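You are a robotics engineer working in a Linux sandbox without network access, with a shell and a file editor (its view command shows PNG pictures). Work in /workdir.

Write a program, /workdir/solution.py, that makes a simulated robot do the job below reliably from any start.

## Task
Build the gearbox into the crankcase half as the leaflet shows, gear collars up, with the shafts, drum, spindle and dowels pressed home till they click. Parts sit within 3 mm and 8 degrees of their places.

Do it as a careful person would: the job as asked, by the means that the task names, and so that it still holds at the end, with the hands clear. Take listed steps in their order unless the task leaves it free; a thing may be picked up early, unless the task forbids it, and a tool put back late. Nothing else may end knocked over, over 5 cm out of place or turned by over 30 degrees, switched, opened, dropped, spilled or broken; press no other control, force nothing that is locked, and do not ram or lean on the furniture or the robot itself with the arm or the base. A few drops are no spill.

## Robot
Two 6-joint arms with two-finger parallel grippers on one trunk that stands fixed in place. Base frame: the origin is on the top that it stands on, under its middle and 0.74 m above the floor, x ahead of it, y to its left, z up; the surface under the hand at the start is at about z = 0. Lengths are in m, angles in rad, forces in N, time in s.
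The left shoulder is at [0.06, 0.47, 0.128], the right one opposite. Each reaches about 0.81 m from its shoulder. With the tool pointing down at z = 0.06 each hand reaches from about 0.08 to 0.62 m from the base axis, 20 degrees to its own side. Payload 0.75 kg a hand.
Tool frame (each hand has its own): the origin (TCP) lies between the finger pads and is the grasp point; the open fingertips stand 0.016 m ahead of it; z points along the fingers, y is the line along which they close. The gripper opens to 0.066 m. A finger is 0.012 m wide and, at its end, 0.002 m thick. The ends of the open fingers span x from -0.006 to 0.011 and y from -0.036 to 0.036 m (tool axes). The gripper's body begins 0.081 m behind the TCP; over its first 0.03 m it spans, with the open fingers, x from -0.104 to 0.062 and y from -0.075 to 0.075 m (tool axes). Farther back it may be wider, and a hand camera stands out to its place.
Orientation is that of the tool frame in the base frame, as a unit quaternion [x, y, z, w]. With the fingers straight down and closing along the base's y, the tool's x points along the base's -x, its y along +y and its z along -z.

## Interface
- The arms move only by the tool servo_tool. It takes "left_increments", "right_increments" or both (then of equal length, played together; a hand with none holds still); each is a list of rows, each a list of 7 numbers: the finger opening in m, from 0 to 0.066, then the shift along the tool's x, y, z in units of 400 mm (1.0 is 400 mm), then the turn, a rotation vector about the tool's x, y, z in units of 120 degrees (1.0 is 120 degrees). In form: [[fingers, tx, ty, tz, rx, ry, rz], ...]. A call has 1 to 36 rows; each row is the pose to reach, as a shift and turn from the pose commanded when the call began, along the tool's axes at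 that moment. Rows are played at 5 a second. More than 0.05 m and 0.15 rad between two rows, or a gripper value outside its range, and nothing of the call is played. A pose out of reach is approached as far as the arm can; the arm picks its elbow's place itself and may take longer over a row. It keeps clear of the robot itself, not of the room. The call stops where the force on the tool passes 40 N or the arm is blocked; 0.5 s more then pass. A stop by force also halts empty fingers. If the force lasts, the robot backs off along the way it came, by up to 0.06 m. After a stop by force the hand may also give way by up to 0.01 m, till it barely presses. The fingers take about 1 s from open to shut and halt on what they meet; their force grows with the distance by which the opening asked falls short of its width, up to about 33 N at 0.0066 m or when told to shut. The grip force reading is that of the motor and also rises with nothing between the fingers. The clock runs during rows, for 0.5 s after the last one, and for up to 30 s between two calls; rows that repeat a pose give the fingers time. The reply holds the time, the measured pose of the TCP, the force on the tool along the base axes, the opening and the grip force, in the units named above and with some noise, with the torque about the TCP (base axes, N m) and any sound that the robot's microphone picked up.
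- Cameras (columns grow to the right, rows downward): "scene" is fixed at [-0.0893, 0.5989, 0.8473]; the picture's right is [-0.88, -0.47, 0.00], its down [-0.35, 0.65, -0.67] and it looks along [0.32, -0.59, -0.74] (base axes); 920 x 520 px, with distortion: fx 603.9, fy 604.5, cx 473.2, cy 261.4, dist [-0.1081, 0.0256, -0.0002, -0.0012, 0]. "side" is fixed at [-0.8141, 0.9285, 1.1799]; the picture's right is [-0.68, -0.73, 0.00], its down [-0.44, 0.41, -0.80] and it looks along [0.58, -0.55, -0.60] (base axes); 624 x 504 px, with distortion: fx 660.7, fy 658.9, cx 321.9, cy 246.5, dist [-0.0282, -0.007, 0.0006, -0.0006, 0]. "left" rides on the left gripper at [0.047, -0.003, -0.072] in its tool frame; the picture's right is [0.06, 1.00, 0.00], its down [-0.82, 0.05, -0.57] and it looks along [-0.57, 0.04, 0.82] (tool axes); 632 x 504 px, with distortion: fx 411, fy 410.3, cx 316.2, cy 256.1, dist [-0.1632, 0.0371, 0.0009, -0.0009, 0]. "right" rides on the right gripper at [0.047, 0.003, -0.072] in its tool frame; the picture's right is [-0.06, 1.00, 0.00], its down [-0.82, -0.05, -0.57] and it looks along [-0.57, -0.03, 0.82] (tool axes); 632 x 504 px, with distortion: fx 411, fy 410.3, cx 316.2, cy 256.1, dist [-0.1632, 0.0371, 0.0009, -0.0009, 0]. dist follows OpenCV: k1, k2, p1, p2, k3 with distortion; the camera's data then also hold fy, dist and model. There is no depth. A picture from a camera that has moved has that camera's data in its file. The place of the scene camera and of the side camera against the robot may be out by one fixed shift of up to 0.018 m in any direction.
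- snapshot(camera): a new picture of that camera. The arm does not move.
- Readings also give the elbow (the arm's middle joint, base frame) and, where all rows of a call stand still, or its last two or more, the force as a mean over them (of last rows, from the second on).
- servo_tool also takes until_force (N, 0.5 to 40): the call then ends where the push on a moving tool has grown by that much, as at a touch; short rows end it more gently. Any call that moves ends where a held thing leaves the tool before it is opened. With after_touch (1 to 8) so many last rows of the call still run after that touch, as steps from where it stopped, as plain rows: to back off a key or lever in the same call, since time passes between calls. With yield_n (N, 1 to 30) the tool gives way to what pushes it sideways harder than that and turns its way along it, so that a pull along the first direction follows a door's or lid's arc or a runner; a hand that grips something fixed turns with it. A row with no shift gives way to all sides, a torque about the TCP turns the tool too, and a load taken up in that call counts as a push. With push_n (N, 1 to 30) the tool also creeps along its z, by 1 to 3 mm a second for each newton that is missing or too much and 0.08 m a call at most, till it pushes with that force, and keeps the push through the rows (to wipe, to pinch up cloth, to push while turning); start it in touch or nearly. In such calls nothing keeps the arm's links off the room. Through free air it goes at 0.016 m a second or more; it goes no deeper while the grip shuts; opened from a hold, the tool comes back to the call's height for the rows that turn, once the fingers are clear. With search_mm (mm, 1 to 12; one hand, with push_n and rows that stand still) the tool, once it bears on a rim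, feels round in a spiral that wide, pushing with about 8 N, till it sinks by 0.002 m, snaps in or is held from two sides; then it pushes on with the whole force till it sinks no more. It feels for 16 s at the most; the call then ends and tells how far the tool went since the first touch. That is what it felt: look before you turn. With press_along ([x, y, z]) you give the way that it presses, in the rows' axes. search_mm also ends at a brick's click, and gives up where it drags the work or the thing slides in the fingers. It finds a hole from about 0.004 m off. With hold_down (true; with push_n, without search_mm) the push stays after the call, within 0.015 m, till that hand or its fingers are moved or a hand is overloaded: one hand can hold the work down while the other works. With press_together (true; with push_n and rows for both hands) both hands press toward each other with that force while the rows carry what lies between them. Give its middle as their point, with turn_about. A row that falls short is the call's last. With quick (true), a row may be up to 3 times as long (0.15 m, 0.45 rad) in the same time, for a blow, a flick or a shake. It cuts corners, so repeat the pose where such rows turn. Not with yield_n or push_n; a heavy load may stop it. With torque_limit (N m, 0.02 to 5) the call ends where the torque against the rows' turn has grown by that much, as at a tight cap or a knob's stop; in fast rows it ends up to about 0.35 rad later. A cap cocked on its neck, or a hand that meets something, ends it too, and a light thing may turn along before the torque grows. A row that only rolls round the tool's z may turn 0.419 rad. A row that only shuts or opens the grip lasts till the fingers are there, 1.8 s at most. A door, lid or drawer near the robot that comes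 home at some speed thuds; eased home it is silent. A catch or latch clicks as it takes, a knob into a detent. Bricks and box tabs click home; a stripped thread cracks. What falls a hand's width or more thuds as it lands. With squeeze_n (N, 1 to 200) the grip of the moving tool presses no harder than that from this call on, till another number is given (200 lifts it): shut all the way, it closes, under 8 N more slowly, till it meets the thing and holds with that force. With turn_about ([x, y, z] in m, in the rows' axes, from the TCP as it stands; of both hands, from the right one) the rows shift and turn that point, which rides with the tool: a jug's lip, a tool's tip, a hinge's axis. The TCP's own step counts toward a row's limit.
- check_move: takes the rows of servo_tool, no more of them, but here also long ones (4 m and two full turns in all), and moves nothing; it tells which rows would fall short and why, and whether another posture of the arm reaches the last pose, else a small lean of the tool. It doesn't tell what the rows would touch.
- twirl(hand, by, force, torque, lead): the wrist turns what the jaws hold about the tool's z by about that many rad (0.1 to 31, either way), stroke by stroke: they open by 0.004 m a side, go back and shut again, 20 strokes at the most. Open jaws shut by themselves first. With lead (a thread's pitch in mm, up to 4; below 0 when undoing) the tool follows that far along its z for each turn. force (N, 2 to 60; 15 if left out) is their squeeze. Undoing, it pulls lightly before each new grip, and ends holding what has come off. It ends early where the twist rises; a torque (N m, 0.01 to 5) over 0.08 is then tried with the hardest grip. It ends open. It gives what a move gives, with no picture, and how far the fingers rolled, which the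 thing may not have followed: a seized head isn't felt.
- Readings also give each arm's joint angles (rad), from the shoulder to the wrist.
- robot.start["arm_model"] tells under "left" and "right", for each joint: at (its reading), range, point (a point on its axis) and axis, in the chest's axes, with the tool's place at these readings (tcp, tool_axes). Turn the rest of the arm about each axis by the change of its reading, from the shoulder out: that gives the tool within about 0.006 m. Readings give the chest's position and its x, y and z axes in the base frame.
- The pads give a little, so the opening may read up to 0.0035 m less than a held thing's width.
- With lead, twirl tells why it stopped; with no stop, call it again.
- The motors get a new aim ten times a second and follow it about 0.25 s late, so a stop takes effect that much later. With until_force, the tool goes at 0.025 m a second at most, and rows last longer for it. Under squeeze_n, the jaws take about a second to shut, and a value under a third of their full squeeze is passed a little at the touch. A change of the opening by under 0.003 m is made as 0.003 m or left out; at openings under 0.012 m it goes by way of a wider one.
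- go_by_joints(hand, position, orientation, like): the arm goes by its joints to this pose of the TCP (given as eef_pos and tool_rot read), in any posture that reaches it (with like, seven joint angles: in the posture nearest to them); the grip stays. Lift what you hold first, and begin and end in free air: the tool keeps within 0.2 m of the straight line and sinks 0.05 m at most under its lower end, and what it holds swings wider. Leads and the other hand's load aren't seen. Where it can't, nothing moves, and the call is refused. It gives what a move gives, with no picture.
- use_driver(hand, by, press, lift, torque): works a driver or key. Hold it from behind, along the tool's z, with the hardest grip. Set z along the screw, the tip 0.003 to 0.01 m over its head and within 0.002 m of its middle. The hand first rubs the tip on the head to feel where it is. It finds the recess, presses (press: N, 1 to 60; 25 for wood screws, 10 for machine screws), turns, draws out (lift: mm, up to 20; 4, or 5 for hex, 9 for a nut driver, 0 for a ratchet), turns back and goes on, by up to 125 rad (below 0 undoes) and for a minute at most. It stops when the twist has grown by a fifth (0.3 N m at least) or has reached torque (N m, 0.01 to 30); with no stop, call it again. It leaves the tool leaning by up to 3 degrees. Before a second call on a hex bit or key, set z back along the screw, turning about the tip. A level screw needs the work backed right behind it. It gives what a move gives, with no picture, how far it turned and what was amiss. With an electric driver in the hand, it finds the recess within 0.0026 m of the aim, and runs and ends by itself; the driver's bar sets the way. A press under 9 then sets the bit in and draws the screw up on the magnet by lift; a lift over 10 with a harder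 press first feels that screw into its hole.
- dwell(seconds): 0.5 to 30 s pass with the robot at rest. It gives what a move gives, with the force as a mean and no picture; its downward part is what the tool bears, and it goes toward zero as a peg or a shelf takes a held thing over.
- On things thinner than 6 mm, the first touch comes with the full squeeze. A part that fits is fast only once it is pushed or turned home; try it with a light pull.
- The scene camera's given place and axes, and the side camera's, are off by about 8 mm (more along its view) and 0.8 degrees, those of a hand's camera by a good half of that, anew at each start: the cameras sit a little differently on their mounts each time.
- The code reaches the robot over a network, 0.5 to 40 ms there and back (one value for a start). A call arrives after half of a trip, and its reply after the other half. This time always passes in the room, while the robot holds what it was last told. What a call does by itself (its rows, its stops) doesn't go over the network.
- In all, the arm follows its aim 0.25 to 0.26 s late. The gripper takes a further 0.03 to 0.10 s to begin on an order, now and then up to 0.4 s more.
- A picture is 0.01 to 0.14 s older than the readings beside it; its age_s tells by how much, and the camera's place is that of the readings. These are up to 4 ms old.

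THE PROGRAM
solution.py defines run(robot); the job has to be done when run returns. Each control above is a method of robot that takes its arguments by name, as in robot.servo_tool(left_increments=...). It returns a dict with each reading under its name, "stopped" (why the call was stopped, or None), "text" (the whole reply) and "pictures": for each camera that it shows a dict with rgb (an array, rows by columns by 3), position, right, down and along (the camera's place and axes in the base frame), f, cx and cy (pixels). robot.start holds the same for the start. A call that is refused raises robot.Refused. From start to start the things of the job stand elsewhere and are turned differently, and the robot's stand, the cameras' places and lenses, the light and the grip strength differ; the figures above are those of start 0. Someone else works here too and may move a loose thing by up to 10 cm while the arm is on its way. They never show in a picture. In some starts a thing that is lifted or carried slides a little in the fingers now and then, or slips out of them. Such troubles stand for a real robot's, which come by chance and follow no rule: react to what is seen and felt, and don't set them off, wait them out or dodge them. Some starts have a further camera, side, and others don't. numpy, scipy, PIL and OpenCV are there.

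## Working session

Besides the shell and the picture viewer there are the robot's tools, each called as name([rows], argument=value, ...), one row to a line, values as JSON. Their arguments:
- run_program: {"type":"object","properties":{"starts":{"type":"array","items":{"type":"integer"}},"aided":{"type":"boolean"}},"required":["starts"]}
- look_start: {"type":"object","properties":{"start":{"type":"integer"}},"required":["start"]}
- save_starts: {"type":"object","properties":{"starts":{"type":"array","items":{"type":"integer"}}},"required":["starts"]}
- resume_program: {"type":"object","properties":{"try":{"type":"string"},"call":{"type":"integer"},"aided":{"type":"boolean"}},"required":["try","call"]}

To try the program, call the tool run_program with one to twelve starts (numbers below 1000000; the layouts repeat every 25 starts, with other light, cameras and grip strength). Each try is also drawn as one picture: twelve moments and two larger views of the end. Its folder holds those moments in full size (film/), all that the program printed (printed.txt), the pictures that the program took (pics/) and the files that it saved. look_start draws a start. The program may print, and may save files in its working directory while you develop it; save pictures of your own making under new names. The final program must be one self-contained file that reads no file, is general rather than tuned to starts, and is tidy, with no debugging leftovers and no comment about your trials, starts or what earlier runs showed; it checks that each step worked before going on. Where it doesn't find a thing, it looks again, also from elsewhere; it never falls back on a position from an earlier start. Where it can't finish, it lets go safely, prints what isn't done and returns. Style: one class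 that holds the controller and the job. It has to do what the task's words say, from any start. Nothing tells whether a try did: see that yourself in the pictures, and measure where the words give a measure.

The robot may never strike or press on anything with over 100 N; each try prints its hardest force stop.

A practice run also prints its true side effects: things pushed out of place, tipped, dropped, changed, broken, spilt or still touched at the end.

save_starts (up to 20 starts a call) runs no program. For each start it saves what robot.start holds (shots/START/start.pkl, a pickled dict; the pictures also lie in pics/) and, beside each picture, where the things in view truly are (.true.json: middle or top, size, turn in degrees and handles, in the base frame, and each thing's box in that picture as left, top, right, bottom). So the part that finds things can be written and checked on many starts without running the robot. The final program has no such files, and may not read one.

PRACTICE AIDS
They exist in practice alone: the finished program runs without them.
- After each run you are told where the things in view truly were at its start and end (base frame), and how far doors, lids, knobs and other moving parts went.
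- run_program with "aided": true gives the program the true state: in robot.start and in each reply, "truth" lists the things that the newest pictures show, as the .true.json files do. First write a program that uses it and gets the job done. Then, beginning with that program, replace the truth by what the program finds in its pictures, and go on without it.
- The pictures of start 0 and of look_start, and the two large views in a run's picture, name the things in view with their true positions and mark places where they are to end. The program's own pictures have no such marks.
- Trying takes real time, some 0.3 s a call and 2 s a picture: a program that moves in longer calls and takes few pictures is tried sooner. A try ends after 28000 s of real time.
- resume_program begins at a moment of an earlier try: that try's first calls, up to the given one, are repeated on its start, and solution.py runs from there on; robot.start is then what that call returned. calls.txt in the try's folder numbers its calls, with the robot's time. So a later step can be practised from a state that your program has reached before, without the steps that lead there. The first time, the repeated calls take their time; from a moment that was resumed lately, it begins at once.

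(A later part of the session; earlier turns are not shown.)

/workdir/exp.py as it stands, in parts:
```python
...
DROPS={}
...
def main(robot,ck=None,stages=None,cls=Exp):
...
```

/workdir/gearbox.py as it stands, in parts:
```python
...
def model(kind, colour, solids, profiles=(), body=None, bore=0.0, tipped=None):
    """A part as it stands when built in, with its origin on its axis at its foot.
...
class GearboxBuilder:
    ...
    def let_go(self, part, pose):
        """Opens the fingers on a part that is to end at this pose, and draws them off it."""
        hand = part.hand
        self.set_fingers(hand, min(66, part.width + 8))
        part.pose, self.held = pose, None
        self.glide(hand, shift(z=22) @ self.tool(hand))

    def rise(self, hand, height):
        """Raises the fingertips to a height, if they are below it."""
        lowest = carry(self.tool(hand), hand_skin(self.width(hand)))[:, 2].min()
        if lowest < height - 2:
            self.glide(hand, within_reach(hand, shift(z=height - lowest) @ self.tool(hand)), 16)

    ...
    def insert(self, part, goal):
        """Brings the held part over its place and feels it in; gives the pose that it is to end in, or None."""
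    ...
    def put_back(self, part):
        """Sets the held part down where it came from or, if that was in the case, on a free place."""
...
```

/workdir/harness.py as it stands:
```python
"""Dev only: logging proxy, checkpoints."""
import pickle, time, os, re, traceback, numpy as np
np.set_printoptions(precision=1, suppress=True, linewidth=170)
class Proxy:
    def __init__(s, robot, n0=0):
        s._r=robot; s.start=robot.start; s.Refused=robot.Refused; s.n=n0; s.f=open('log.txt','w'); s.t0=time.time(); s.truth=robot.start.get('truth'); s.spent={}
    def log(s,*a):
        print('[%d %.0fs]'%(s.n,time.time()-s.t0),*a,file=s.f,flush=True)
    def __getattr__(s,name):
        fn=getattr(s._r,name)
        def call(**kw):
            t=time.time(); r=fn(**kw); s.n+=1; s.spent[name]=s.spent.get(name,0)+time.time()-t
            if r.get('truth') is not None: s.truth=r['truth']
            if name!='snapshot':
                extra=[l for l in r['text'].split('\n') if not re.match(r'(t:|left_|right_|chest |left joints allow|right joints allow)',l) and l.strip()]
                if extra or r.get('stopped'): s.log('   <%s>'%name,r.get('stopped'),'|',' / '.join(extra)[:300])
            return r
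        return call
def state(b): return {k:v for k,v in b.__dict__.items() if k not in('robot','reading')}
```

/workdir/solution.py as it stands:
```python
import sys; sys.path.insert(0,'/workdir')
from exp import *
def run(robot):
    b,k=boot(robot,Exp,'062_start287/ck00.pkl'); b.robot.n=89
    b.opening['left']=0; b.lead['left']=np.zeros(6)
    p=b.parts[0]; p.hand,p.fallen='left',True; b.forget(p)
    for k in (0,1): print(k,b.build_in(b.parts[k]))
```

resume_program(try="062_start287", call=89)

```text
start 287: the program ran to its end; ended at 321 s after 67 calls; force stops 0; side effects: none; picture: runs/063_start287/film.png
truly, at the start (base frame, m): largest countershaft gear middle [0.319, -0.406, 0.008], turned 95.0 degrees; large countershaft gear middle [0.228, -0.281, 0.008], turned 120.0 degrees; small countershaft gear middle [0.159, -0.176, 0.008], turned -156.0 degrees; smallest countershaft gear middle [0.182, -0.045, 0.007], turned 29.0 degrees; small mainshaft gear middle [0.188, 0.032, 0.008], turned -39.0 degrees; medium mainshaft gear middle [0.379, 0.168, 0.008], turned -9.0 degrees; large mainshaft gear middle [0.165, 0.235, 0.007], turned -78.0 degrees; kick pinion middle [0.541, 0.151, 0.005], turned 8.0 degrees; shift fork middle [0.454, 0.013, 0.008], turned 81.0 degrees; shift fork middle [0.533, 0.266, 0.008], turned 21.0 degrees; thrust washer middle [0.445, -0.344, 0.025], turned -88.0 degrees; thrust washer middle [0.447, -0.4, 0.025], turned -88.0 degrees; oil strainer middle [0.401, -0.41, 0.033], turned -88.0 degrees; mainshaft middle [0.435, 0.245, 0.051], turned -90.0 degrees; countershaft middle [0.435, 0.195, 0.051], turned -90.0 degrees; shift drum middle [0.288, 0.12, 0.015], turned -103.0 degrees
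truly, at the end (base frame, m): largest countershaft gear middle [0.319, -0.406, 0.008], turned 95.0 degrees; large countershaft gear middle [0.228, -0.281, 0.008], turned 120.0 degrees; small countershaft gear middle [0.159, -0.176, 0.008], turned -156.0 degrees; smallest countershaft gear middle [0.182, -0.045, 0.007], turned 29.0 degrees; small mainshaft gear middle [0.188, 0.032, 0.008], turned -39.0 degrees; medium mainshaft gear middle [0.379, 0.168, 0.008], turned -9.0 degrees; large mainshaft gear middle [0.165, 0.235, 0.007], turned -78.0 degrees; kick pinion middle [0.541, 0.151, 0.005], turned 8.0 degrees; shift fork middle [0.454, 0.013, 0.008], turned 81.0 degrees; shift fork middle [0.533, 0.266, 0.008], turned 21.0 degrees; thrust washer middle [0.445, -0.344, 0.025], turned -88.0 degrees; thrust washer middle [0.447, -0.4, 0.025], turned -88.0 degrees; oil strainer middle [0.401, -0.41, 0.033], turned -88.0 degrees; mainshaft middle [0.325, -0.1, 0.073], turned 148.0 degrees; countershaft middle [0.325, -0.14, 0.073], turned -49.0 degrees; shift drum middle [0.288, 0.12, 0.015], turned -103.0 degrees
Looking for the countershaft again.
0 True
1 True
```

```bash
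cd /workdir && d=$(ls -dt runs/*/ | head -1); echo $d; cut -c1-200 $d/log.txt | sed 's/  */ /g' | head -70
```

```text
runs/063_start287/
[89 0s] FORGET countershaft
[89 0s] == checkpoint 0
[91 2s] look_down 440.0 198.0 250 left missing ['countershaft']
[91 7s] plan countershaft [433.2 192.2 48.8] axis [-0.2 -0.2 1. ] cost 4.8 left (-101, 29) risk 0 to [ 333.7 -137.3 28.4] 2s
[94 11s] rest moved [ 2.1 -0.9 0.3] rot [-0.2 -0.6 0. ] tilt 13.1 found 0.75 
[96 12s] rest moved [-0.4 0.4 0.2] rot [ 0.1 0.1 -0. ] tilt 13.2 found 0.41 
[97 12s] fingers 27 -> 27.0 tool moved [-0.6 -0.2 -1.6]
[105 15s] close_in 8 -> [ 0.4 -0.5 0.5]
[106 16s] fingers 0 -> 13.8 tool moved [-0.1 -0. -0. ]
[108 21s] held moved [ 0.1 0. -0.2] rot [ 0.8 -0.6 -0.5] tilt 11.4 found 0.37 w 13.8
[110 25s] held moved [ 0.2 -0.6 -0.1] rot [ 0.1 -0.1 -0.1] tilt 0.3 found 0.72 w 13.8
[112 30s] held moved [-0.1 0.1 -0. ] rot [ 0.1 0.1 -0.1] tilt 0.1 found 0.43 w 13.8
[112 30s] drift [0.5 0.9 0.1] 0.71
[116 35s] TAP 1 to [-0.6 -0.3 -0.9] q2 1.07
[117 36s] lean 4 [ 0. -1.1 -2.2] F [ 1. -1. 7.]
[118 37s] lean 7 [ -0.8 0.6 -11. ] F [0. 1. 7.]
[118 37s] lower 0 to 28.5 got 29.1
[120 39s] lean 8 [ -0.7 0.2 -11.1] F [-1. 3. 12.]
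[121 40s] <servo_tool> None | heard: snap
[121 40s] lean 13 [ -0.1 -0.9 -12.2] F [-1. 2. 16.]
[123 42s] fingers 22 -> 21.9 tool moved [ 0.2 -0.5 0.8]
[125 43s] STAGE 0 countershaft done
[125 43s] == checkpoint 1
[125 45s] plan mainshaft [440.9 248.6 50. ] axis [0. 0. 1.] cost 3.2 left (50, 30) risk 0 to [333.6 -97.3 28.4] 2s
[127 48s] rest moved [-1.5 -0.8 -0.6] rot [0. 0. 0.] tilt 0.0 found 0.57 
[129 50s] rest moved [ 0.1 0.1 -0.2] rot [0. 0. 0.1] tilt 0.0 found 0.52 
[130 50s] fingers 27 -> 27.0 tool moved [-0. 0.4 -0.7]
[133 51s] close_in 3 -> [-0.2 0.1 1.1]
[134 52s] fingers 0 -> 13.8 tool moved [-0.2 0.3 -0.5]
[136 54s] held moved [-0. 0.5 0.1] rot [ 0.4 -0.6 -0.2] tilt 0.6 found 0.65 w 13.8
[138 58s] held moved [-0. 0.1 -0.1] rot [-0.1 -0.1 0. ] tilt 0.1 found 0.57 w 13.8
[140 60s] held moved [-0. 0.2 -0. ] rot [-0.1 0.3 0. ] tilt 0.3 found 0.55 w 13.8
[140 60s] drift [ 0.8 0.5 -0.3] 0.70
[143 63s] TAP 1 to [ 0.7 0. -0.2] q2 1.06
[144 64s] lean 4 [-0.9 0.1 -7.4] F [ 1. -3. 3.]
[147 67s] lean 7 [ -0.5 -1.4 -10.5] F [-2. 4. 12.]
[147 67s] lower 3 to 28.2 got 29.2
[149 69s] lean 8 [ -0.4 -1.4 -10.6] F [-3. 4. 13.]
[150 71s] lean 13 [ -0.4 -1.5 -10.7] F [ 0. -2. 20.]
[151 72s] lean 17 [ -0.4 -1.6 -10.8] F [-1. 2. 23.]
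[152 73s] <servo_tool> None | heard: snap
[152 73s] lean 21 [ -1.3 -0.7 -13. ] F [-3. 5. 25.]
[154 74s] fingers 22 -> 21.9 tool moved [ 0.2 -0.4 0.6]
[156 75s] STAGE 1 mainshaft done
```

```bash
cd /workdir && cp gearbox.py tmp/gearbox_v19.py; cat runs/056_start5/solution.py; python taps.py 056 | cut -c1-400; grep -ah "SLIPPED" runs/0[3-6]*/log.txt | grep -v "width [1-9]" | wc -l; for f in runs/0[4-6]*/log.txt; do grep -aq "FORCED" $f || grep -a -B12 "SLIPPED" $f | grep -a -E "plan |SLIPPED|held moved" | sed 's/  */ /g; s/cost.*//; s/moved.*//' | tr '\n' '|' | sed "s#^#$f #; s/$/\n/" ; done | cut -c1-420
```

```text
import sys; sys.path.insert(0,'/workdir')
from exp import *
def run(robot):
    for k in range(2,19): DROPS[k]=['T']
    main(robot,None,range(0,19),Limited)
056_start12 L6 CS1. MS1. g0S. g0S. g0S. FK1 FK0SF FAILED L14 g0S. g0S. FK0SF FAILED L14 g0S g1 g1 g1 g1 g1 g1 g1 g1 g1 g1 g0!S g1 g1 FAILED g0S. W0F W0F W0F W0F L6 W0F W0F FAILED L4 W0S. SP4S SP0 SP0 SP0 SP0F FAILED L13 DR4SF FAILED L14 PI1 PI0S PI0F FAILED L13 ST0S. DO2S DO1 DO1p. DO4SF DO0F L10 DO0F FAILED L2 [1493 3705s
056_start14 CS1. MS1. g0S. g0S g0 g0F FAILED L13 g0S. FK1 FK0S. g0S. g0S. FK0SF FAILED L14 g0S g1 g1 g1 g1 g1 g1 g1 g1 g1 g1 g1 g1 g1 FAILED g0S. W0F W0F W0F W0F W0F L6 W0F W0F W0F W0F FAILED W0S. SP4SF FAILED L14 DR0SF FAILED L14 PI0S. ST0S ST0 ST0F ST1 ST1 ST3. DO4SF DO1p. DO0F DO4SF FAILED L13 [1492 3603s
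056_start2 CS1. MS1. g0S. g0F g0S. g0S. FK0!SF FK1 FK0S. g0S. g0S g0F FAILED L13 FK0SF FAILED L14 g0SF L3 g1 g0!SF g2 g1 g1 g1 g1 g1 g1 g1 g1 g1 g1 FAILED g0S. W0F W0F W0F W0!SF W0S. W0S. SP4SF L10 SP1. DR4SF DR1 DR0F DR4. PI1 PI0SF L4 PI1F PI1. ST0S. DO4SF DO2p. DO4SF DO1pp DO1 DO1p. L0 [1812 3622s
056_start5 CS1. MS1. g0S. g0S. g0S. FK0SF FAILED L14 g0S. g0S g1 g1 g1 g1 g1 g1 g1 g1 g1 g1 g1 g1 g1 FAILED FK0SF FAILED L14 g0F g0S. g0F g0F L10 g0F FAILED L3 W0S. W0!SF W0S. SP4SF SP1ppppF L4 SP1 SP1. DR0SF DR1. PI0S. ST0S ST1. DO2S DO1 DO1p. DO4SF FAILED L14 [1483 3484s
056_start7 CS1. MS1. g0S. g0S. g0F g0S. FK1 FK0SF FAILED L14 g0S. g0S g1 g1 g1 g1 g1 g1 g1 g1 g1 g1 g1 g1 g1 FAILED FK1 FK0SF FAILED L14 g0SF FAILED L14 g0S. W0SF L4 W0F L9 W0F FAILED W0S. SP4SF L9 SP1. DR0SF FAILED L14 PI1 PI0SF FAILED L14 ST0S ST0F FAILED L13 DO1 DO4SF FAILED L14 DO4SF L8 DO0!F FAILED L6 [1581 3557s
056_start9 CS1. MS1. g0S. g0F g0S g0F FAILED L12 g0S. FK1 FK0SF FAILED L14 g0!SF g0S. g0S. FK0SF FAILED L14 g0!SF g0S. g0S. W0S. W0S. SP4SF L5 SP1 SP1 SP1. DR1 DR0SF FAILED L14 PI0SF FAILED L14 ST0S. DO2S DO1 DO1p. DO1 DO4SF DO1p. L0 [1162 2373s
243
runs/040_start102/log.txt [444 491s] plan shift fork [392.8 -8.3 96.2] |[459 505s] SLIPPED shift fork width 0.0 at [406.3 -21.2 131.7]|
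runs/040_start104/log.txt [139 177s] plan largest countershaft gear [ 329.3 -309.5 8. ] |[155 190s] SLIPPED largest countershaft gear width 0.0 at [ 328.2 -309.9 43.8]|[408 463s] plan shift fork [588.4 237.9 8. ] |[423 473s] SLIPPED shift fork width 0.0 at [599.3 229.5 40.3]|[550 640s] plan thrust washer [ 518.8 -272. 25. ] |[560 649s] held |[561 651s] SLIPPED thrust washer width 0.0 at [ 511.9 -263.7 168.2]|
runs/042_start108/log.txt [151 201s] plan largest countershaft gear [203.3 -53.2 8. ] axis [0. 0. 1.] |[163 213s] held |[164 214s] SLIPPED largest countershaft gear width 0.0 at [201.5 -56.4 126.4]|[167 224s] plan largest countershaft gear [198.9 -58. 8. ] axis [0. 0. 1.] |[180 236s] held |[181 237s] SLIPPED largest countershaft gear width 0.0 at [198.3 -59.8 142.3]|[666 852s] held |[676 868s] plan kick pinion [200. 
runs/042_start113/log.txt [834 1054s] held |[845 1069s] SLIPPED shift drum width 0.0 at [199.3 -34.9 58.8]|
runs/043_start112/log.txt [1470 2093s] plan case dowel [329.6 336.2 4.9] axis [ 1. -0. -0.] |[1480 2104s] held |[1481 2106s] SLIPPED case dowel width 0.0 at [335.3 318.4 70.9]|[1816 2693s] held |[1827 2716s] plan case dowel [160. 60. 4.9] axis [ 1. 0. -0.] |[1842 2731s] held |[1843 2733s] SLIPPED case dowel width 0.0 at [172.9 47.3 164.6]|
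runs/043_start114/log.txt [1195 1812s] plan case dowel [326.9 386.2 4.9] axis [ 1. 0. -0.] |[1211 1828s] held |[1212 1830s] SLIPPED case dowel width 0.0 at [328.9 361.1 89.2]|[1398 2126s] plan case dowel [328.3 389.6 4.9] axis [ 1. 0. -0.] |[1411 2143s] held |[1412 2145s] SLIPPED case dowel width 0.0 at [325.4 340.6 71.5]|
runs/043_start116/log.txt [313 389s] plan medium mainshaft gear [331.2 333.4 8. ] axis [0. 0. 1.] |[323 404s] SLIPPED medium mainshaft gear width 0.0 at [331.4 331.5 41.3]|[494 636s] plan large mainshaft gear [532.1 117.9 6. ] axis [0. 0. 1.] |[505 647s] held |[506 649s] SLIPPED large mainshaft gear width 0.0 at [520.7 111.3 173.4]|
runs/043_start134/log.txt [2071 2943s] plan case dowel [331.9 434.3 4.9] axis [ 1. -0. -0.] |[2081 2956s] held |[2082 2960s] SLIPPED case dowel width 0.0 at [310.9 170.2 93.2]|
runs/044_start118/log.txt [1070 1767s] plan case dowel [436. -89.9 57. ] axis [-0. -0. -1.] |[1086 1785s] held |[1087 1787s] SLIPPED case dowel width 0.0 at [ 426.1 -104.6 150.5]|
runs/044_start119/log.txt [246 293s] plan large countershaft gear [ 202.8 -298.3 8. ] axis [0. 0. 1.] |[257 300s] SLIPPED large countershaft gear width 0.0 at [ 205.6 -292.9 42.9]|[603 812s] plan shift drum [382.2 325.6 14.9] axis [ 1. 0.2 -0. ] |[616 825s] held |[617 827s] SLIPPED shift drum width 0.0 at [391.1 313.7 162.2]|
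runs/044_start120/log.txt [230 291s] plan large countershaft gear [ 321.5 -349.4 8. ] axis [0. 0. 1.] |[241 298s] SLIPPED large countershaft gear width 0.0 at [ 322.1 -347.7 38.5]|
runs/044_start122/log.txt [224 264s] plan large countershaft gear [ 653.2 -283.2 8. ] axis [0. 0. 1.] |[238 274s] SLIPPED large countershaft gear width 0.0 at [ 652.7 -285.4 43.8]|[241 281s] plan large countershaft gear [ 652.6 -281.9 8. ] axis [0. 0. 1.] |[256 289s] SLIPPED large countershaft gear width 0.0 at [ 651.8 -283.9 45.6]|
runs/044_start141/log.txt [414 469s] plan large mainshaft gear [528.2 32.7 6. ] axis [0. 0. 1.] |[429 482s] held |[430 483s] SLIPPED large mainshaft gear width 0.0 at [508.7 43.8 171.9]|
runs/052_start121/log.txt [180 244s] plan small mainshaft gear [283.9 -50.3 7.5] axis [ 0. -0. 1.] |[198 261s] held |[199 263s] SLIPPED small mainshaft gear width 0.0 at [279.8 -52. 159.3]|
runs/052_start125/log.txt [307 352s] plan medium mainshaft gear [277.8 320.1 8. ] axis [0. 0. 1.] |[320 361s] held |[321 361s] SLIPPED medium mainshaft gear width 0.0 at [277.4 316. 42.9]|
runs/052_start129/log.txt [1434 1999s] plan case dowel [318.2 21. 56.9] axis [-0. -0. -1.] |[1450 2019s] SLIPPED case dowel width 0.0 at [307.8 12.3 95.5]|
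runs/053_start142/log.txt [344 388s] plan small countershaft gear [ 84.4 -300.8 8. ] axis [0. 0. 1.] |[356 397s] held |[357 398s] SLIPPED small countershaft gear width 0.0 at [ 106.1 -243.6 171.4]|
runs/057_start201/log.txt [390 469s] plan small countershaft gear [ 222.7 -371. 8. ] axis [0. 0. 1.] |[400 478s] SLIPPED small countershaft gear width 0.0 at [ 222.9 -371.1 44.9]|[513 637s] plan smallest countershaft gear [ 138.2 -122.5 6. ] axis [0. 0. 1.] |[526 649s] SLIPPED smallest countershaft gear width 0.0 at [ 143.6 -123.9 42. ]|
runs/058_start233/log.txt [259 326s] plan shift fork [113.9 75.8 8. ] axis [0. 0. 1.] |[272 337s] held |[273 339s] SLIPPED shift fork width 0.0 at [156.7 61.5 166.8]|[396 486s] plan shift fork [290.2 360. 8. ] axis [0. 0. 1.] |[409 498s] held |[410 499s] SLIPPED shift fork width 0.0 at [328.5 351.2 160.2]|
runs/059_start241/log.txt [598 833s] plan shift drum [245.5 215.3 14.9] axis [-1. 0.3 0. ] |[609 853s] held |[610 855s] SLIPPED shift drum width 0.0 at [251.3 187.3 175.9]|[641 964s] plan kick pinion [228. 7.7 5. ] axis [0. 0. 1.] |[654 977s] held |[655 978s] SLIPPED kick pinion width 0.0 at [227.6 5.2 149.2]|
runs/059_start244/log.txt [369 521s] plan small countershaft gear [ 250.3 -436.6 8. ] axis [0. 0. 1.] |[382 533s] held |[383 534s] SLIPPED small countershaft gear width 0.0 at [ 267.3 -430.4 173.4]|
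runs/061_start271/log.txt [493 690s] plan smallest countershaft gear [122. -11.7 6. ] axis [0. 0. 1.] |[505 702s] SLIPPED smallest countershaft gear width 0.0 at [124.2 -13.1 44.3]|
runs/062_start285/log.txt [131 237s] plan largest countershaft gear [ 369.6 -176.6 8. ] axis [0. 0. 1.] |[148 256s] held |[149 258s] SLIPPED largest countershaft gear width 0.0 at [ 368.6 -179.3 133.8]|
runs/062_start286/log.txt [206 327s] plan large countershaft gear [ 460.7 -155.2 8. ] axis [0. 0. 1.] |[220 342s] held |[221 344s] SLIPPED large countershaft gear width 0.0 at [ 457.8 -156.1 121.6]|
runs/062_start287/log.txt [75 163s] plan countershaft [441. 198.7 50. ] axis [0. 0. 1.] |[88 175s] held |[89 177s] SLIPPED countershaft width 0.0 at [439.9 198. 175. ]|
```

```bash
cd /workdir && cat > tmp/camp.py <<'EOF'
import sys; sys.path.insert(0,'/workdir')
from exp import *
class Camp(Limited):
    def deliver(s,part,goal):
        if part.model.kind!='washer': return super().deliver(part,goal)
        hand,seat=part.hand,s.insert(part,goal)
        if seat is None: return s.put_back(part)
        s.let_go(part,seat); part.built=True; s.rise(hand,145)
    def press_home(s,part):
        if part.model.kind!='dowel': return super().press_home(part)
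        s.clicked=True; return True
def run(robot):
    rng=np.random.default_rng(int(os.getcwd().split('start')[-1]))
    stages=(0,1,11,12,13,14,16,17,18)
    for k in stages: DROPS[k]=[int(rng.choice([28,45,70,95,120]))]
    main(robot,None,stages,Camp)
EOF
cp tmp/camp.py solution.py
```

```text
(no output)
```

run_program(starts=[16,17,18,19,20,21], aided=true)

```text
start 16: the program ran to its end; ended at 1429 s after 724 calls; force stops 0; side effects: none; picture: runs/064_start16/film.png
truly, at the start (base frame, m): largest countershaft gear middle [0.155, -0.277, 0.008], turned 69.0 degrees; large countershaft gear middle [0.102, -0.107, 0.008], turned -174.0 degrees; small countershaft gear middle [0.206, -0.365, 0.008], turned 38.0 degrees; smallest countershaft gear middle [0.336, -0.188, 0.007], turned 61.0 degrees; small mainshaft gear middle [0.238, 0.118, 0.008], turned -123.0 degrees; medium mainshaft gear middle [0.322, 0.335, 0.008], turned -12.0 degrees; large mainshaft gear middle [0.526, 0.123, 0.007], turned -6.0 degrees; kick pinion middle [0.224, 0.009, 0.005], turned 146.0 degrees; shift fork middle [0.411, 0.243, 0.008], turned 173.0 degrees; shift fork middle [0.063, 0.309, 0.008], turned 151.0 degrees; thrust washer middle [0.433, -0.287, 0.025], turned -104.0 degrees; thrust washer middle [0.419, -0.341, 0.025], turned -104.0 degrees; oil strainer middle [0.373, -0.338, 0.033], turned -104.0 degrees; mainshaft middle [0.508, 0.36, 0.051], turned -97.0 degrees; countershaft middle [0.502, 0.311, 0.051], turned -97.0 degrees; shift drum middle [0.239, 0.216, 0.015], turned 166.0 degrees
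truly, at the end (base frame, m): largest countershaft gear middle [0.155, -0.277, 0.008], turned 69.0 degrees; large countershaft gear middle [0.102, -0.107, 0.008], turned -174.0 degrees; small countershaft gear middle [0.206, -0.365, 0.008], turned 38.0 degrees; smallest countershaft gear middle [0.336, -0.188, 0.007], turned 61.0 degrees; small mainshaft gear middle [0.238, 0.118, 0.008], turned -123.0 degrees; medium mainshaft gear middle [0.322, 0.335, 0.008], turned -12.0 degrees; large mainshaft gear middle [0.526, 0.123, 0.007], turned -6.0 degrees; kick pinion middle [0.224, 0.009, 0.005], turned 146.0 degrees; shift fork middle [0.411, 0.243, 0.008], turned 173.0 degrees; shift fork middle [0.063, 0.309, 0.008], turned 151.0 degrees; thrust washer middle [0.371, -0.009, 0.041], turned 138.0 degrees; thrust washer middle [0.375, -0.04, 0.041], turned 158.0 degrees; oil strainer middle [0.356, -0.402, 0.017], turned 76.0 degrees; mainshaft middle [0.497, 0.419, 0.018], turned 169.0 degrees; countershaft middle [0.375, -0.04, 0.073], turned 164.0 degrees; shift drum middle [0.438, -0.02, 0.068], turned 86.0 degrees

Looking for the countershaft again.

Looking for the mainshaft again.
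Looking for the mainshaft again.
The mainshaft has slipped from the fingers.
Looking for the mainshaft again.
FAILED 1 mainshaft

Looking for the thrust washer again.

Looking for the thrust washer again.

Looking for the kick spindle again.

Looking for the shift drum again.

Looking for the oil strainer again.
Looking for the oil strainer again.
FAILED 16 oil strainer

Looking for the case dowel again.

Looking for the case dowel again.

start 17: the program ran to its end; ended at 1333 s after 704 calls; force stops 0; side effects: none; picture: runs/064_start17/film.png
truly, at the start (base frame, m): largest countershaft gear middle [0.192, -0.151, 0.008], turned 62.0 degrees; large countershaft gear middle [0.303, -0.343, 0.008], turned -33.0 degrees; small countershaft gear middle [0.077, -0.299, 0.008], turned 132.0 degrees; smallest countershaft gear middle [0.412, -0.43, 0.007], turned 156.0 degrees; small mainshaft gear middle [0.271, 0.283, 0.008], turned 156.0 degrees; medium mainshaft gear middle [0.353, 0.305, 0.008], turned -92.0 degrees; large mainshaft gear middle [0.552, 0.256, 0.007], turned -84.0 degrees; kick pinion middle [0.136, -0.015, 0.005], turned 101.0 degrees; shift fork middle [0.15, 0.327, 0.008], turned 59.0 degrees; shift fork middle [0.119, 0.21, 0.008], turned 97.0 degrees; thrust washer middle [0.471, -0.246, 0.025], turned -88.0 degrees; thrust washer middle [0.473, -0.302, 0.025], turned -88.0 degrees; oil strainer middle [0.427, -0.311, 0.033], turned -88.0 degrees; mainshaft middle [0.485, 0.351, 0.051], turned -98.0 degrees; countershaft middle [0.478, 0.301, 0.051], turned -98.0 degrees; shift drum middle [0.3, 0.212, 0.015], turned 17.0 degrees
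truly, at the end (base frame, m): largest countershaft gear middle [0.192, -0.151, 0.008], turned 62.0 degrees; large countershaft gear middle [0.303, -0.343, 0.008], turned -33.0 degrees; small countershaft gear middle [0.077, -0.299, 0.008], turned 132.0 degrees; smallest countershaft gear middle [0.412, -0.43, 0.007], turned 156.0 degrees; small mainshaft gear middle [0.271, 0.283, 0.008], turned 156.0 degrees; medium mainshaft gear middle [0.353, 0.305, 0.008], turned -92.0 degrees; large mainshaft gear middle [0.552, 0.256, 0.007], turned -84.0 degrees; kick pinion middle [0.136, -0.015, 0.005], turned 101.0 degrees; shift fork middle [0.15, 0.327, 0.008], turned 59.0 degrees; shift fork middle [0.119, 0.21, 0.008], turned 97.0 degrees; thrust washer middle [0.325, 0.0, 0.057], turned -19.0 degrees; thrust washer middle [0.325, -0.04, 0.041], turned 9.0 degrees; oil strainer middle [0.282, 0.022, 0.044], turned -90.0 degrees; mainshaft middle [0.325, 0.0, 0.073], turned -55.0 degrees; countershaft middle [0.325, -0.04, 0.073], turned 177.0 degrees; shift drum middle [0.388, -0.02, 0.068], turned 58.0 degrees

Looking for the countershaft again.

Looking for the mainshaft again.

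Looking for the thrust washer again.

Looking for the thrust washer again.

Looking for the kick spindle again.
Looking for the kick spindle again.

Looking for the shift drum again.

Looking for the oil strainer again.

Looking for the case dowel again.
FAILED 17 case dowel

Looking for the case dowel again.

start 18: the program ran to its end; ended at 1215 s after 605 calls; force stops 0; side effects: none; picture: runs/064_start18/film.png
truly, at the start (base frame, m): largest countershaft gear middle [0.514, -0.055, 0.008], turned 8.0 degrees; large countershaft gear middle [0.323, -0.191, 0.008], turned -9.0 degrees; small countershaft gear middle [0.099, -0.153, 0.008], turned 165.0 degrees; smallest countershaft gear middle [0.324, -0.296, 0.007], turned 170.0 degrees; small mainshaft gear middle [0.241, -0.063, 0.008], turned 58.0 degrees; medium mainshaft gear middle [0.328, 0.332, 0.008], turned -123.0 degrees; large mainshaft gear middle [0.201, 0.183, 0.007], turned -106.0 degrees; kick pinion middle [0.37, 0.174, 0.005], turned 81.0 degrees; shift fork middle [0.086, 0.245, 0.008], turned 81.0 degrees; shift fork middle [0.189, 0.01, 0.008], turned 88.0 degrees; thrust washer middle [0.48, -0.218, 0.025], turned -95.0 degrees; thrust washer middle [0.475, -0.274, 0.025], turned -95.0 degrees; oil strainer middle [0.429, -0.278, 0.033], turned -95.0 degrees; mainshaft middle [0.457, 0.368, 0.051], turned -85.0 degrees; countershaft middle [0.462, 0.318, 0.051], turned -85.0 degrees; shift drum middle [0.68, 0.284, 0.015], turned -161.0 degrees
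truly, at the end (base frame, m): largest countershaft gear middle [0.514, -0.055, 0.008], turned 8.0 degrees; large countershaft gear middle [0.323, -0.191, 0.008], turned -9.0 degrees; small countershaft gear middle [0.099, -0.153, 0.008], turned 165.0 degrees; smallest countershaft gear middle [0.324, -0.296, 0.007], turned 170.0 degrees; small mainshaft gear middle [0.241, -0.063, 0.008], turned 58.0 degrees; medium mainshaft gear middle [0.328, 0.332, 0.008], turned -123.0 degrees; large mainshaft gear middle [0.201, 0.183, 0.007], turned -106.0 degrees; kick pinion middle [0.37, 0.174, 0.005], turned 81.0 degrees; shift fork middle [0.086, 0.245, 0.008], turned 81.0 degrees; shift fork middle [0.189, 0.01, 0.008], turned 88.0 degrees; thrust washer middle [0.375, 0.0, 0.057], turned -35.0 degrees; thrust washer middle [0.375, -0.04, 0.041], turned -28.0 degrees; oil strainer middle [0.332, 0.022, 0.044], turned -90.0 degrees; mainshaft middle [0.375, 0.0, 0.073], turned 124.0 degrees; countershaft middle [0.375, -0.04, 0.073], turned 159.0 degrees; shift drum middle [0.438, -0.02, 0.068], turned -63.0 degrees

Looking for the countershaft again.

Looking for the mainshaft again.

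Looking for the thrust washer again.

Looking for the thrust washer again.

Looking for the kick spindle again.
Looking for the shift drum again.

Looking for the shift drum again.

Looking for the oil strainer again.

Looking for the case dowel again.

Looking for the case dowel again.

start 19: the program ran to its end; ended at 1180 s after 580 calls; force stops 0; side effects: none; picture: runs/064_start19/film.png
truly, at the start (base frame, m): largest countershaft gear middle [0.478, -0.385, 0.008], turned -115.0 degrees; large countershaft gear middle [0.206, -0.296, 0.008], turned -31.0 degrees; small countershaft gear middle [0.255, -0.436, 0.008], turned 147.0 degrees; smallest countershaft gear middle [0.509, -0.073, 0.007], turned 165.0 degrees; small mainshaft gear middle [0.156, 0.084, 0.008], turned 60.0 degrees; medium mainshaft gear middle [0.532, 0.121, 0.008], turned -145.0 degrees; large mainshaft gear middle [0.58, 0.3, 0.007], turned 6.0 degrees; kick pinion middle [0.106, 0.136, 0.005], turned -75.0 degrees; shift fork middle [0.21, 0.242, 0.008], turned -173.0 degrees; shift fork middle [0.355, 0.219, 0.008], turned -34.0 degrees; thrust washer middle [0.41, -0.21, 0.025], turned -97.0 degrees; thrust washer middle [0.403, -0.266, 0.025], turned -97.0 degrees; oil strainer middle [0.357, -0.269, 0.033], turned -97.0 degrees; mainshaft middle [0.48, 0.347, 0.051], turned -81.0 degrees; countershaft middle [0.488, 0.297, 0.051], turned -81.0 degrees; shift drum middle [0.378, 0.327, 0.015], turned 9.0 degrees
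truly, at the end (base frame, m): largest countershaft gear middle [0.478, -0.385, 0.008], turned -115.0 degrees; large countershaft gear middle [0.206, -0.296, 0.008], turned -31.0 degrees; small countershaft gear middle [0.255, -0.436, 0.008], turned 147.0 degrees; smallest countershaft gear middle [0.509, -0.073, 0.007], turned 165.0 degrees; small mainshaft gear middle [0.156, 0.084, 0.008], turned 60.0 degrees; medium mainshaft gear middle [0.532, 0.121, 0.008], turned -145.0 degrees; large mainshaft gear middle [0.58, 0.3, 0.007], turned 6.0 degrees; kick pinion middle [0.106, 0.136, 0.005], turned -75.0 degrees; shift fork middle [0.21, 0.242, 0.008], turned -173.0 degrees; shift fork middle [0.355, 0.219, 0.008], turned -34.0 degrees; thrust washer middle [0.375, 0.0, 0.057], turned 2.0 degrees; thrust washer middle [0.375, -0.04, 0.041], turned 172.0 degrees; oil strainer middle [0.325, -0.269, 0.013], turned -37.0 degrees; mainshaft middle [0.375, 0.0, 0.073], turned 1.0 degrees; countershaft middle [0.375, -0.04, 0.073], turned 164.0 degrees; shift drum middle [0.438, -0.02, 0.068], turned 8.0 degrees

Looking for the countershaft again.

Looking for the mainshaft again.

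Looking for the thrust washer again.

Looking for the thrust washer again.

Looking for the kick spindle again.
Looking for the kick spindle again.
FAILED 13 kick spindle

Looking for the shift drum again.

Looking for the oil strainer again.
Looking for the oil strainer again.
Looking for the oil strainer again.
Looking for the oil strainer again.
FAILED 16 oil strainer

Looking for the case dowel again.

Looking for the case dowel again.

start 20: the program ran to its end; ended at 1511 s after 719 calls; force stops 0; side effects: none; picture: runs/064_start20/film.png
truly, at the start (base frame, m): largest countershaft gear middle [0.156, -0.114, 0.008], turned -149.0 degrees; large countershaft gear middle [0.318, -0.349, 0.008], turned -127.0 degrees; small countershaft gear middle [0.237, -0.441, 0.008], turned 114.0 degrees; smallest countershaft gear middle [0.585, -0.304, 0.007], turned 36.0 degrees; small mainshaft gear middle [0.488, -0.062, 0.008], turned 8.0 degrees; medium mainshaft gear middle [0.199, 0.164, 0.008], turned 98.0 degrees; large mainshaft gear middle [0.312, 0.149, 0.007], turned 85.0 degrees; kick pinion middle [0.142, 0.3, 0.005], turned -11.0 degrees; shift fork middle [0.248, 0.246, 0.008], turned 76.0 degrees; shift fork middle [0.178, 0.014, 0.008], turned -116.0 degrees; thrust washer middle [0.476, -0.26, 0.025], turned -94.0 degrees; thrust washer middle [0.472, -0.316, 0.025], turned -94.0 degrees; oil strainer middle [0.425, -0.32, 0.033], turned -94.0 degrees; mainshaft middle [0.427, 0.299, 0.051], turned -90.0 degrees; countershaft middle [0.427, 0.249, 0.051], turned -90.0 degrees; shift drum middle [0.485, 0.115, 0.015], turned -140.0 degrees
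truly, at the end (base frame, m): largest countershaft gear middle [0.156, -0.114, 0.008], turned -149.0 degrees; large countershaft gear middle [0.318, -0.349, 0.008], turned -127.0 degrees; small countershaft gear middle [0.237, -0.441, 0.008], turned 114.0 degrees; smallest countershaft gear middle [0.585, -0.304, 0.007], turned 36.0 degrees; small mainshaft gear middle [0.488, -0.062, 0.008], turned 8.0 degrees; medium mainshaft gear middle [0.199, 0.164, 0.008], turned 98.0 degrees; large mainshaft gear middle [0.312, 0.149, 0.007], turned 85.0 degrees; kick pinion middle [0.142, 0.3, 0.005], turned -11.0 degrees; shift fork middle [0.248, 0.246, 0.008], turned 76.0 degrees; shift fork middle [0.178, 0.014, 0.008], turned -117.0 degrees; thrust washer middle [0.325, -0.05, 0.057], turned -2.0 degrees; thrust washer middle [0.376, -0.092, 0.028], turned 45.0 degrees; oil strainer middle [0.114, 0.103, 0.017], turned 150.0 degrees; mainshaft middle [0.325, -0.05, 0.073], turned 122.0 degrees; countershaft middle [0.325, -0.09, 0.073], turned 173.0 degrees; shift drum middle [0.388, -0.07, 0.068], turned -88.0 degrees

Looking for the countershaft again.

Looking for the mainshaft again.

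Looking for the thrust washer again.

Looking for the thrust washer again.
The thrust washer has slipped from the fingers.
Looking for the thrust washer again.
FAILED 12 thrust washer

Looking for the kick spindle again.
Looking for the shift drum again.

Looking for the shift drum again.

Looking for the oil strainer again.
Looking for the oil strainer again.
Looking for the oil strainer again.
Looking for the oil strainer again.
FAILED 16 oil strainer

Looking for the case dowel again.

Looking for the case dowel again.

start 21: the program ran to its end; ended at 1205 s after 607 calls; force stops 0; side effects: none; picture: runs/064_start21/film.png
truly, at the start (base frame, m): largest countershaft gear middle [0.244, -0.329, 0.008], turned -107.0 degrees; large countershaft gear middle [0.14, -0.162, 0.008], turned 28.0 degrees; small countershaft gear middle [0.351, -0.323, 0.008], turned 15.0 degrees; smallest countershaft gear middle [0.207, -0.043, 0.007], turned -8.0 degrees; small mainshaft gear middle [0.281, -0.049, 0.008], turned -1.0 degrees; medium mainshaft gear middle [0.426, 0.194, 0.008], turned 165.0 degrees; large mainshaft gear middle [0.575, 0.35, 0.007], turned -134.0 degrees; kick pinion middle [0.413, 0.254, 0.005], turned 146.0 degrees; shift fork middle [0.108, 0.1, 0.008], turned -5.0 degrees; shift fork middle [0.182, 0.057, 0.008], turned 101.0 degrees; thrust washer middle [0.495, -0.22, 0.025], turned -102.0 degrees; thrust washer middle [0.483, -0.274, 0.025], turned -102.0 degrees; oil strainer middle [0.437, -0.273, 0.033], turned -102.0 degrees; mainshaft middle [0.485, 0.345, 0.051], turned -90.0 degrees; countershaft middle [0.485, 0.295, 0.051], turned -90.0 degrees; shift drum middle [0.314, 0.284, 0.015], turned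 -28.0 degrees
truly, at the end (base frame, m): largest countershaft gear middle [0.244, -0.329, 0.008], turned -107.0 degrees; large countershaft gear middle [0.14, -0.162, 0.008], turned 28.0 degrees; small countershaft gear middle [0.351, -0.323, 0.008], turned 15.0 degrees; smallest countershaft gear middle [0.207, -0.043, 0.007], turned -8.0 degrees; small mainshaft gear middle [0.281, -0.049, 0.008], turned -1.0 degrees; medium mainshaft gear middle [0.426, 0.194, 0.008], turned 165.0 degrees; large mainshaft gear middle [0.575, 0.35, 0.007], turned -134.0 degrees; kick pinion middle [0.41, 0.242, 0.005], turned 147.0 degrees; shift fork middle [0.108, 0.1, 0.008], turned -5.0 degrees; shift fork middle [0.182, 0.057, 0.008], turned 101.0 degrees; thrust washer middle [0.375, 0.0, 0.057], turned -14.0 degrees; thrust washer middle [0.375, -0.04, 0.045], turned -32.0 degrees; oil strainer middle [0.332, 0.022, 0.044], turned -90.0 degrees; mainshaft middle [0.375, 0.0, 0.073], turned -10.0 degrees; countershaft middle [0.375, -0.04, 0.073], turned 144.0 degrees; shift drum middle [0.438, -0.02, 0.068], turned -47.0 degrees

Looking for the countershaft again.

Looking for the mainshaft again.

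Looking for the thrust washer again.

Looking for the thrust washer again.

Looking for the kick spindle again.

Looking for the shift drum again.

Looking for the oil strainer again.

Looking for the case dowel again.

Looking for the case dowel again.
Looking for the case dowel again.
```

```bash
cd /workdir && python taps.py 064 | cut -c1-400
```

```text
064_start16 CS0SF CS1. MS0SF MS0F L4 MS0!SF FAILED L9 W0SF W1. W0SF W1. SP0SF L3 SP1 SP1. DR0SF DR1. ST0SF L11 ST0F FAILED L3 DO0SF DO10. DO0SF DO1 DO1. L0 [724 1189s
064_start17 CS0SF CS1. MS0SF MS1 MS1. W0SF W1. W0SF W1. SP0SF SP1 SP4ppppF SP1. DR0SF DR1. ST0SF ST1. DO0SF FAILED L14 DO0SF DO1. L0 [704 1025s
064_start18 L6 CS0SF CS1. MS0SF MS1. W0SF W1. W0SF W1. SP0SF SP1. DR0F DR0SF DR1 DR1. ST0SF ST1 ST1. DO0SF DO1. DO0SF DO1. L0 [605 966s
064_start19 CS0SF CS1. MS0SF MS1 MS2p. W0SF W1. W0SF W1. SP0SF L4 SP0F FAILED L10 DR0SF DR1. ST0SF ST0F L8 ST0!F L3 ST0F FAILED DO0SF DO1. DO0SF DO1. L0 [580 958s
064_start20 CS0SF CS1. MS0SF MS1. W0SF W1. W0SF W0!SF FAILED L13 SP0SF SP1. DR0F DR0SF DR1. ST0SF L3 ST1 ST0 ST0 ST0 ST0 ST0F ST1! ST0F L10 ST0F FAILED DO0SF DO1 DO1. DO0SF DO1. L0 [719 1150s
064_start21 CS0SF CS1. MS0SF L8 MS1p. W0SF W1. W0SF W1. SP0SF L3 SP1. DR0SF DR1. ST0SF ST1. DO0SF DO1. DO0SF DO1 DO0F DO1. L0 [607 1016s
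```

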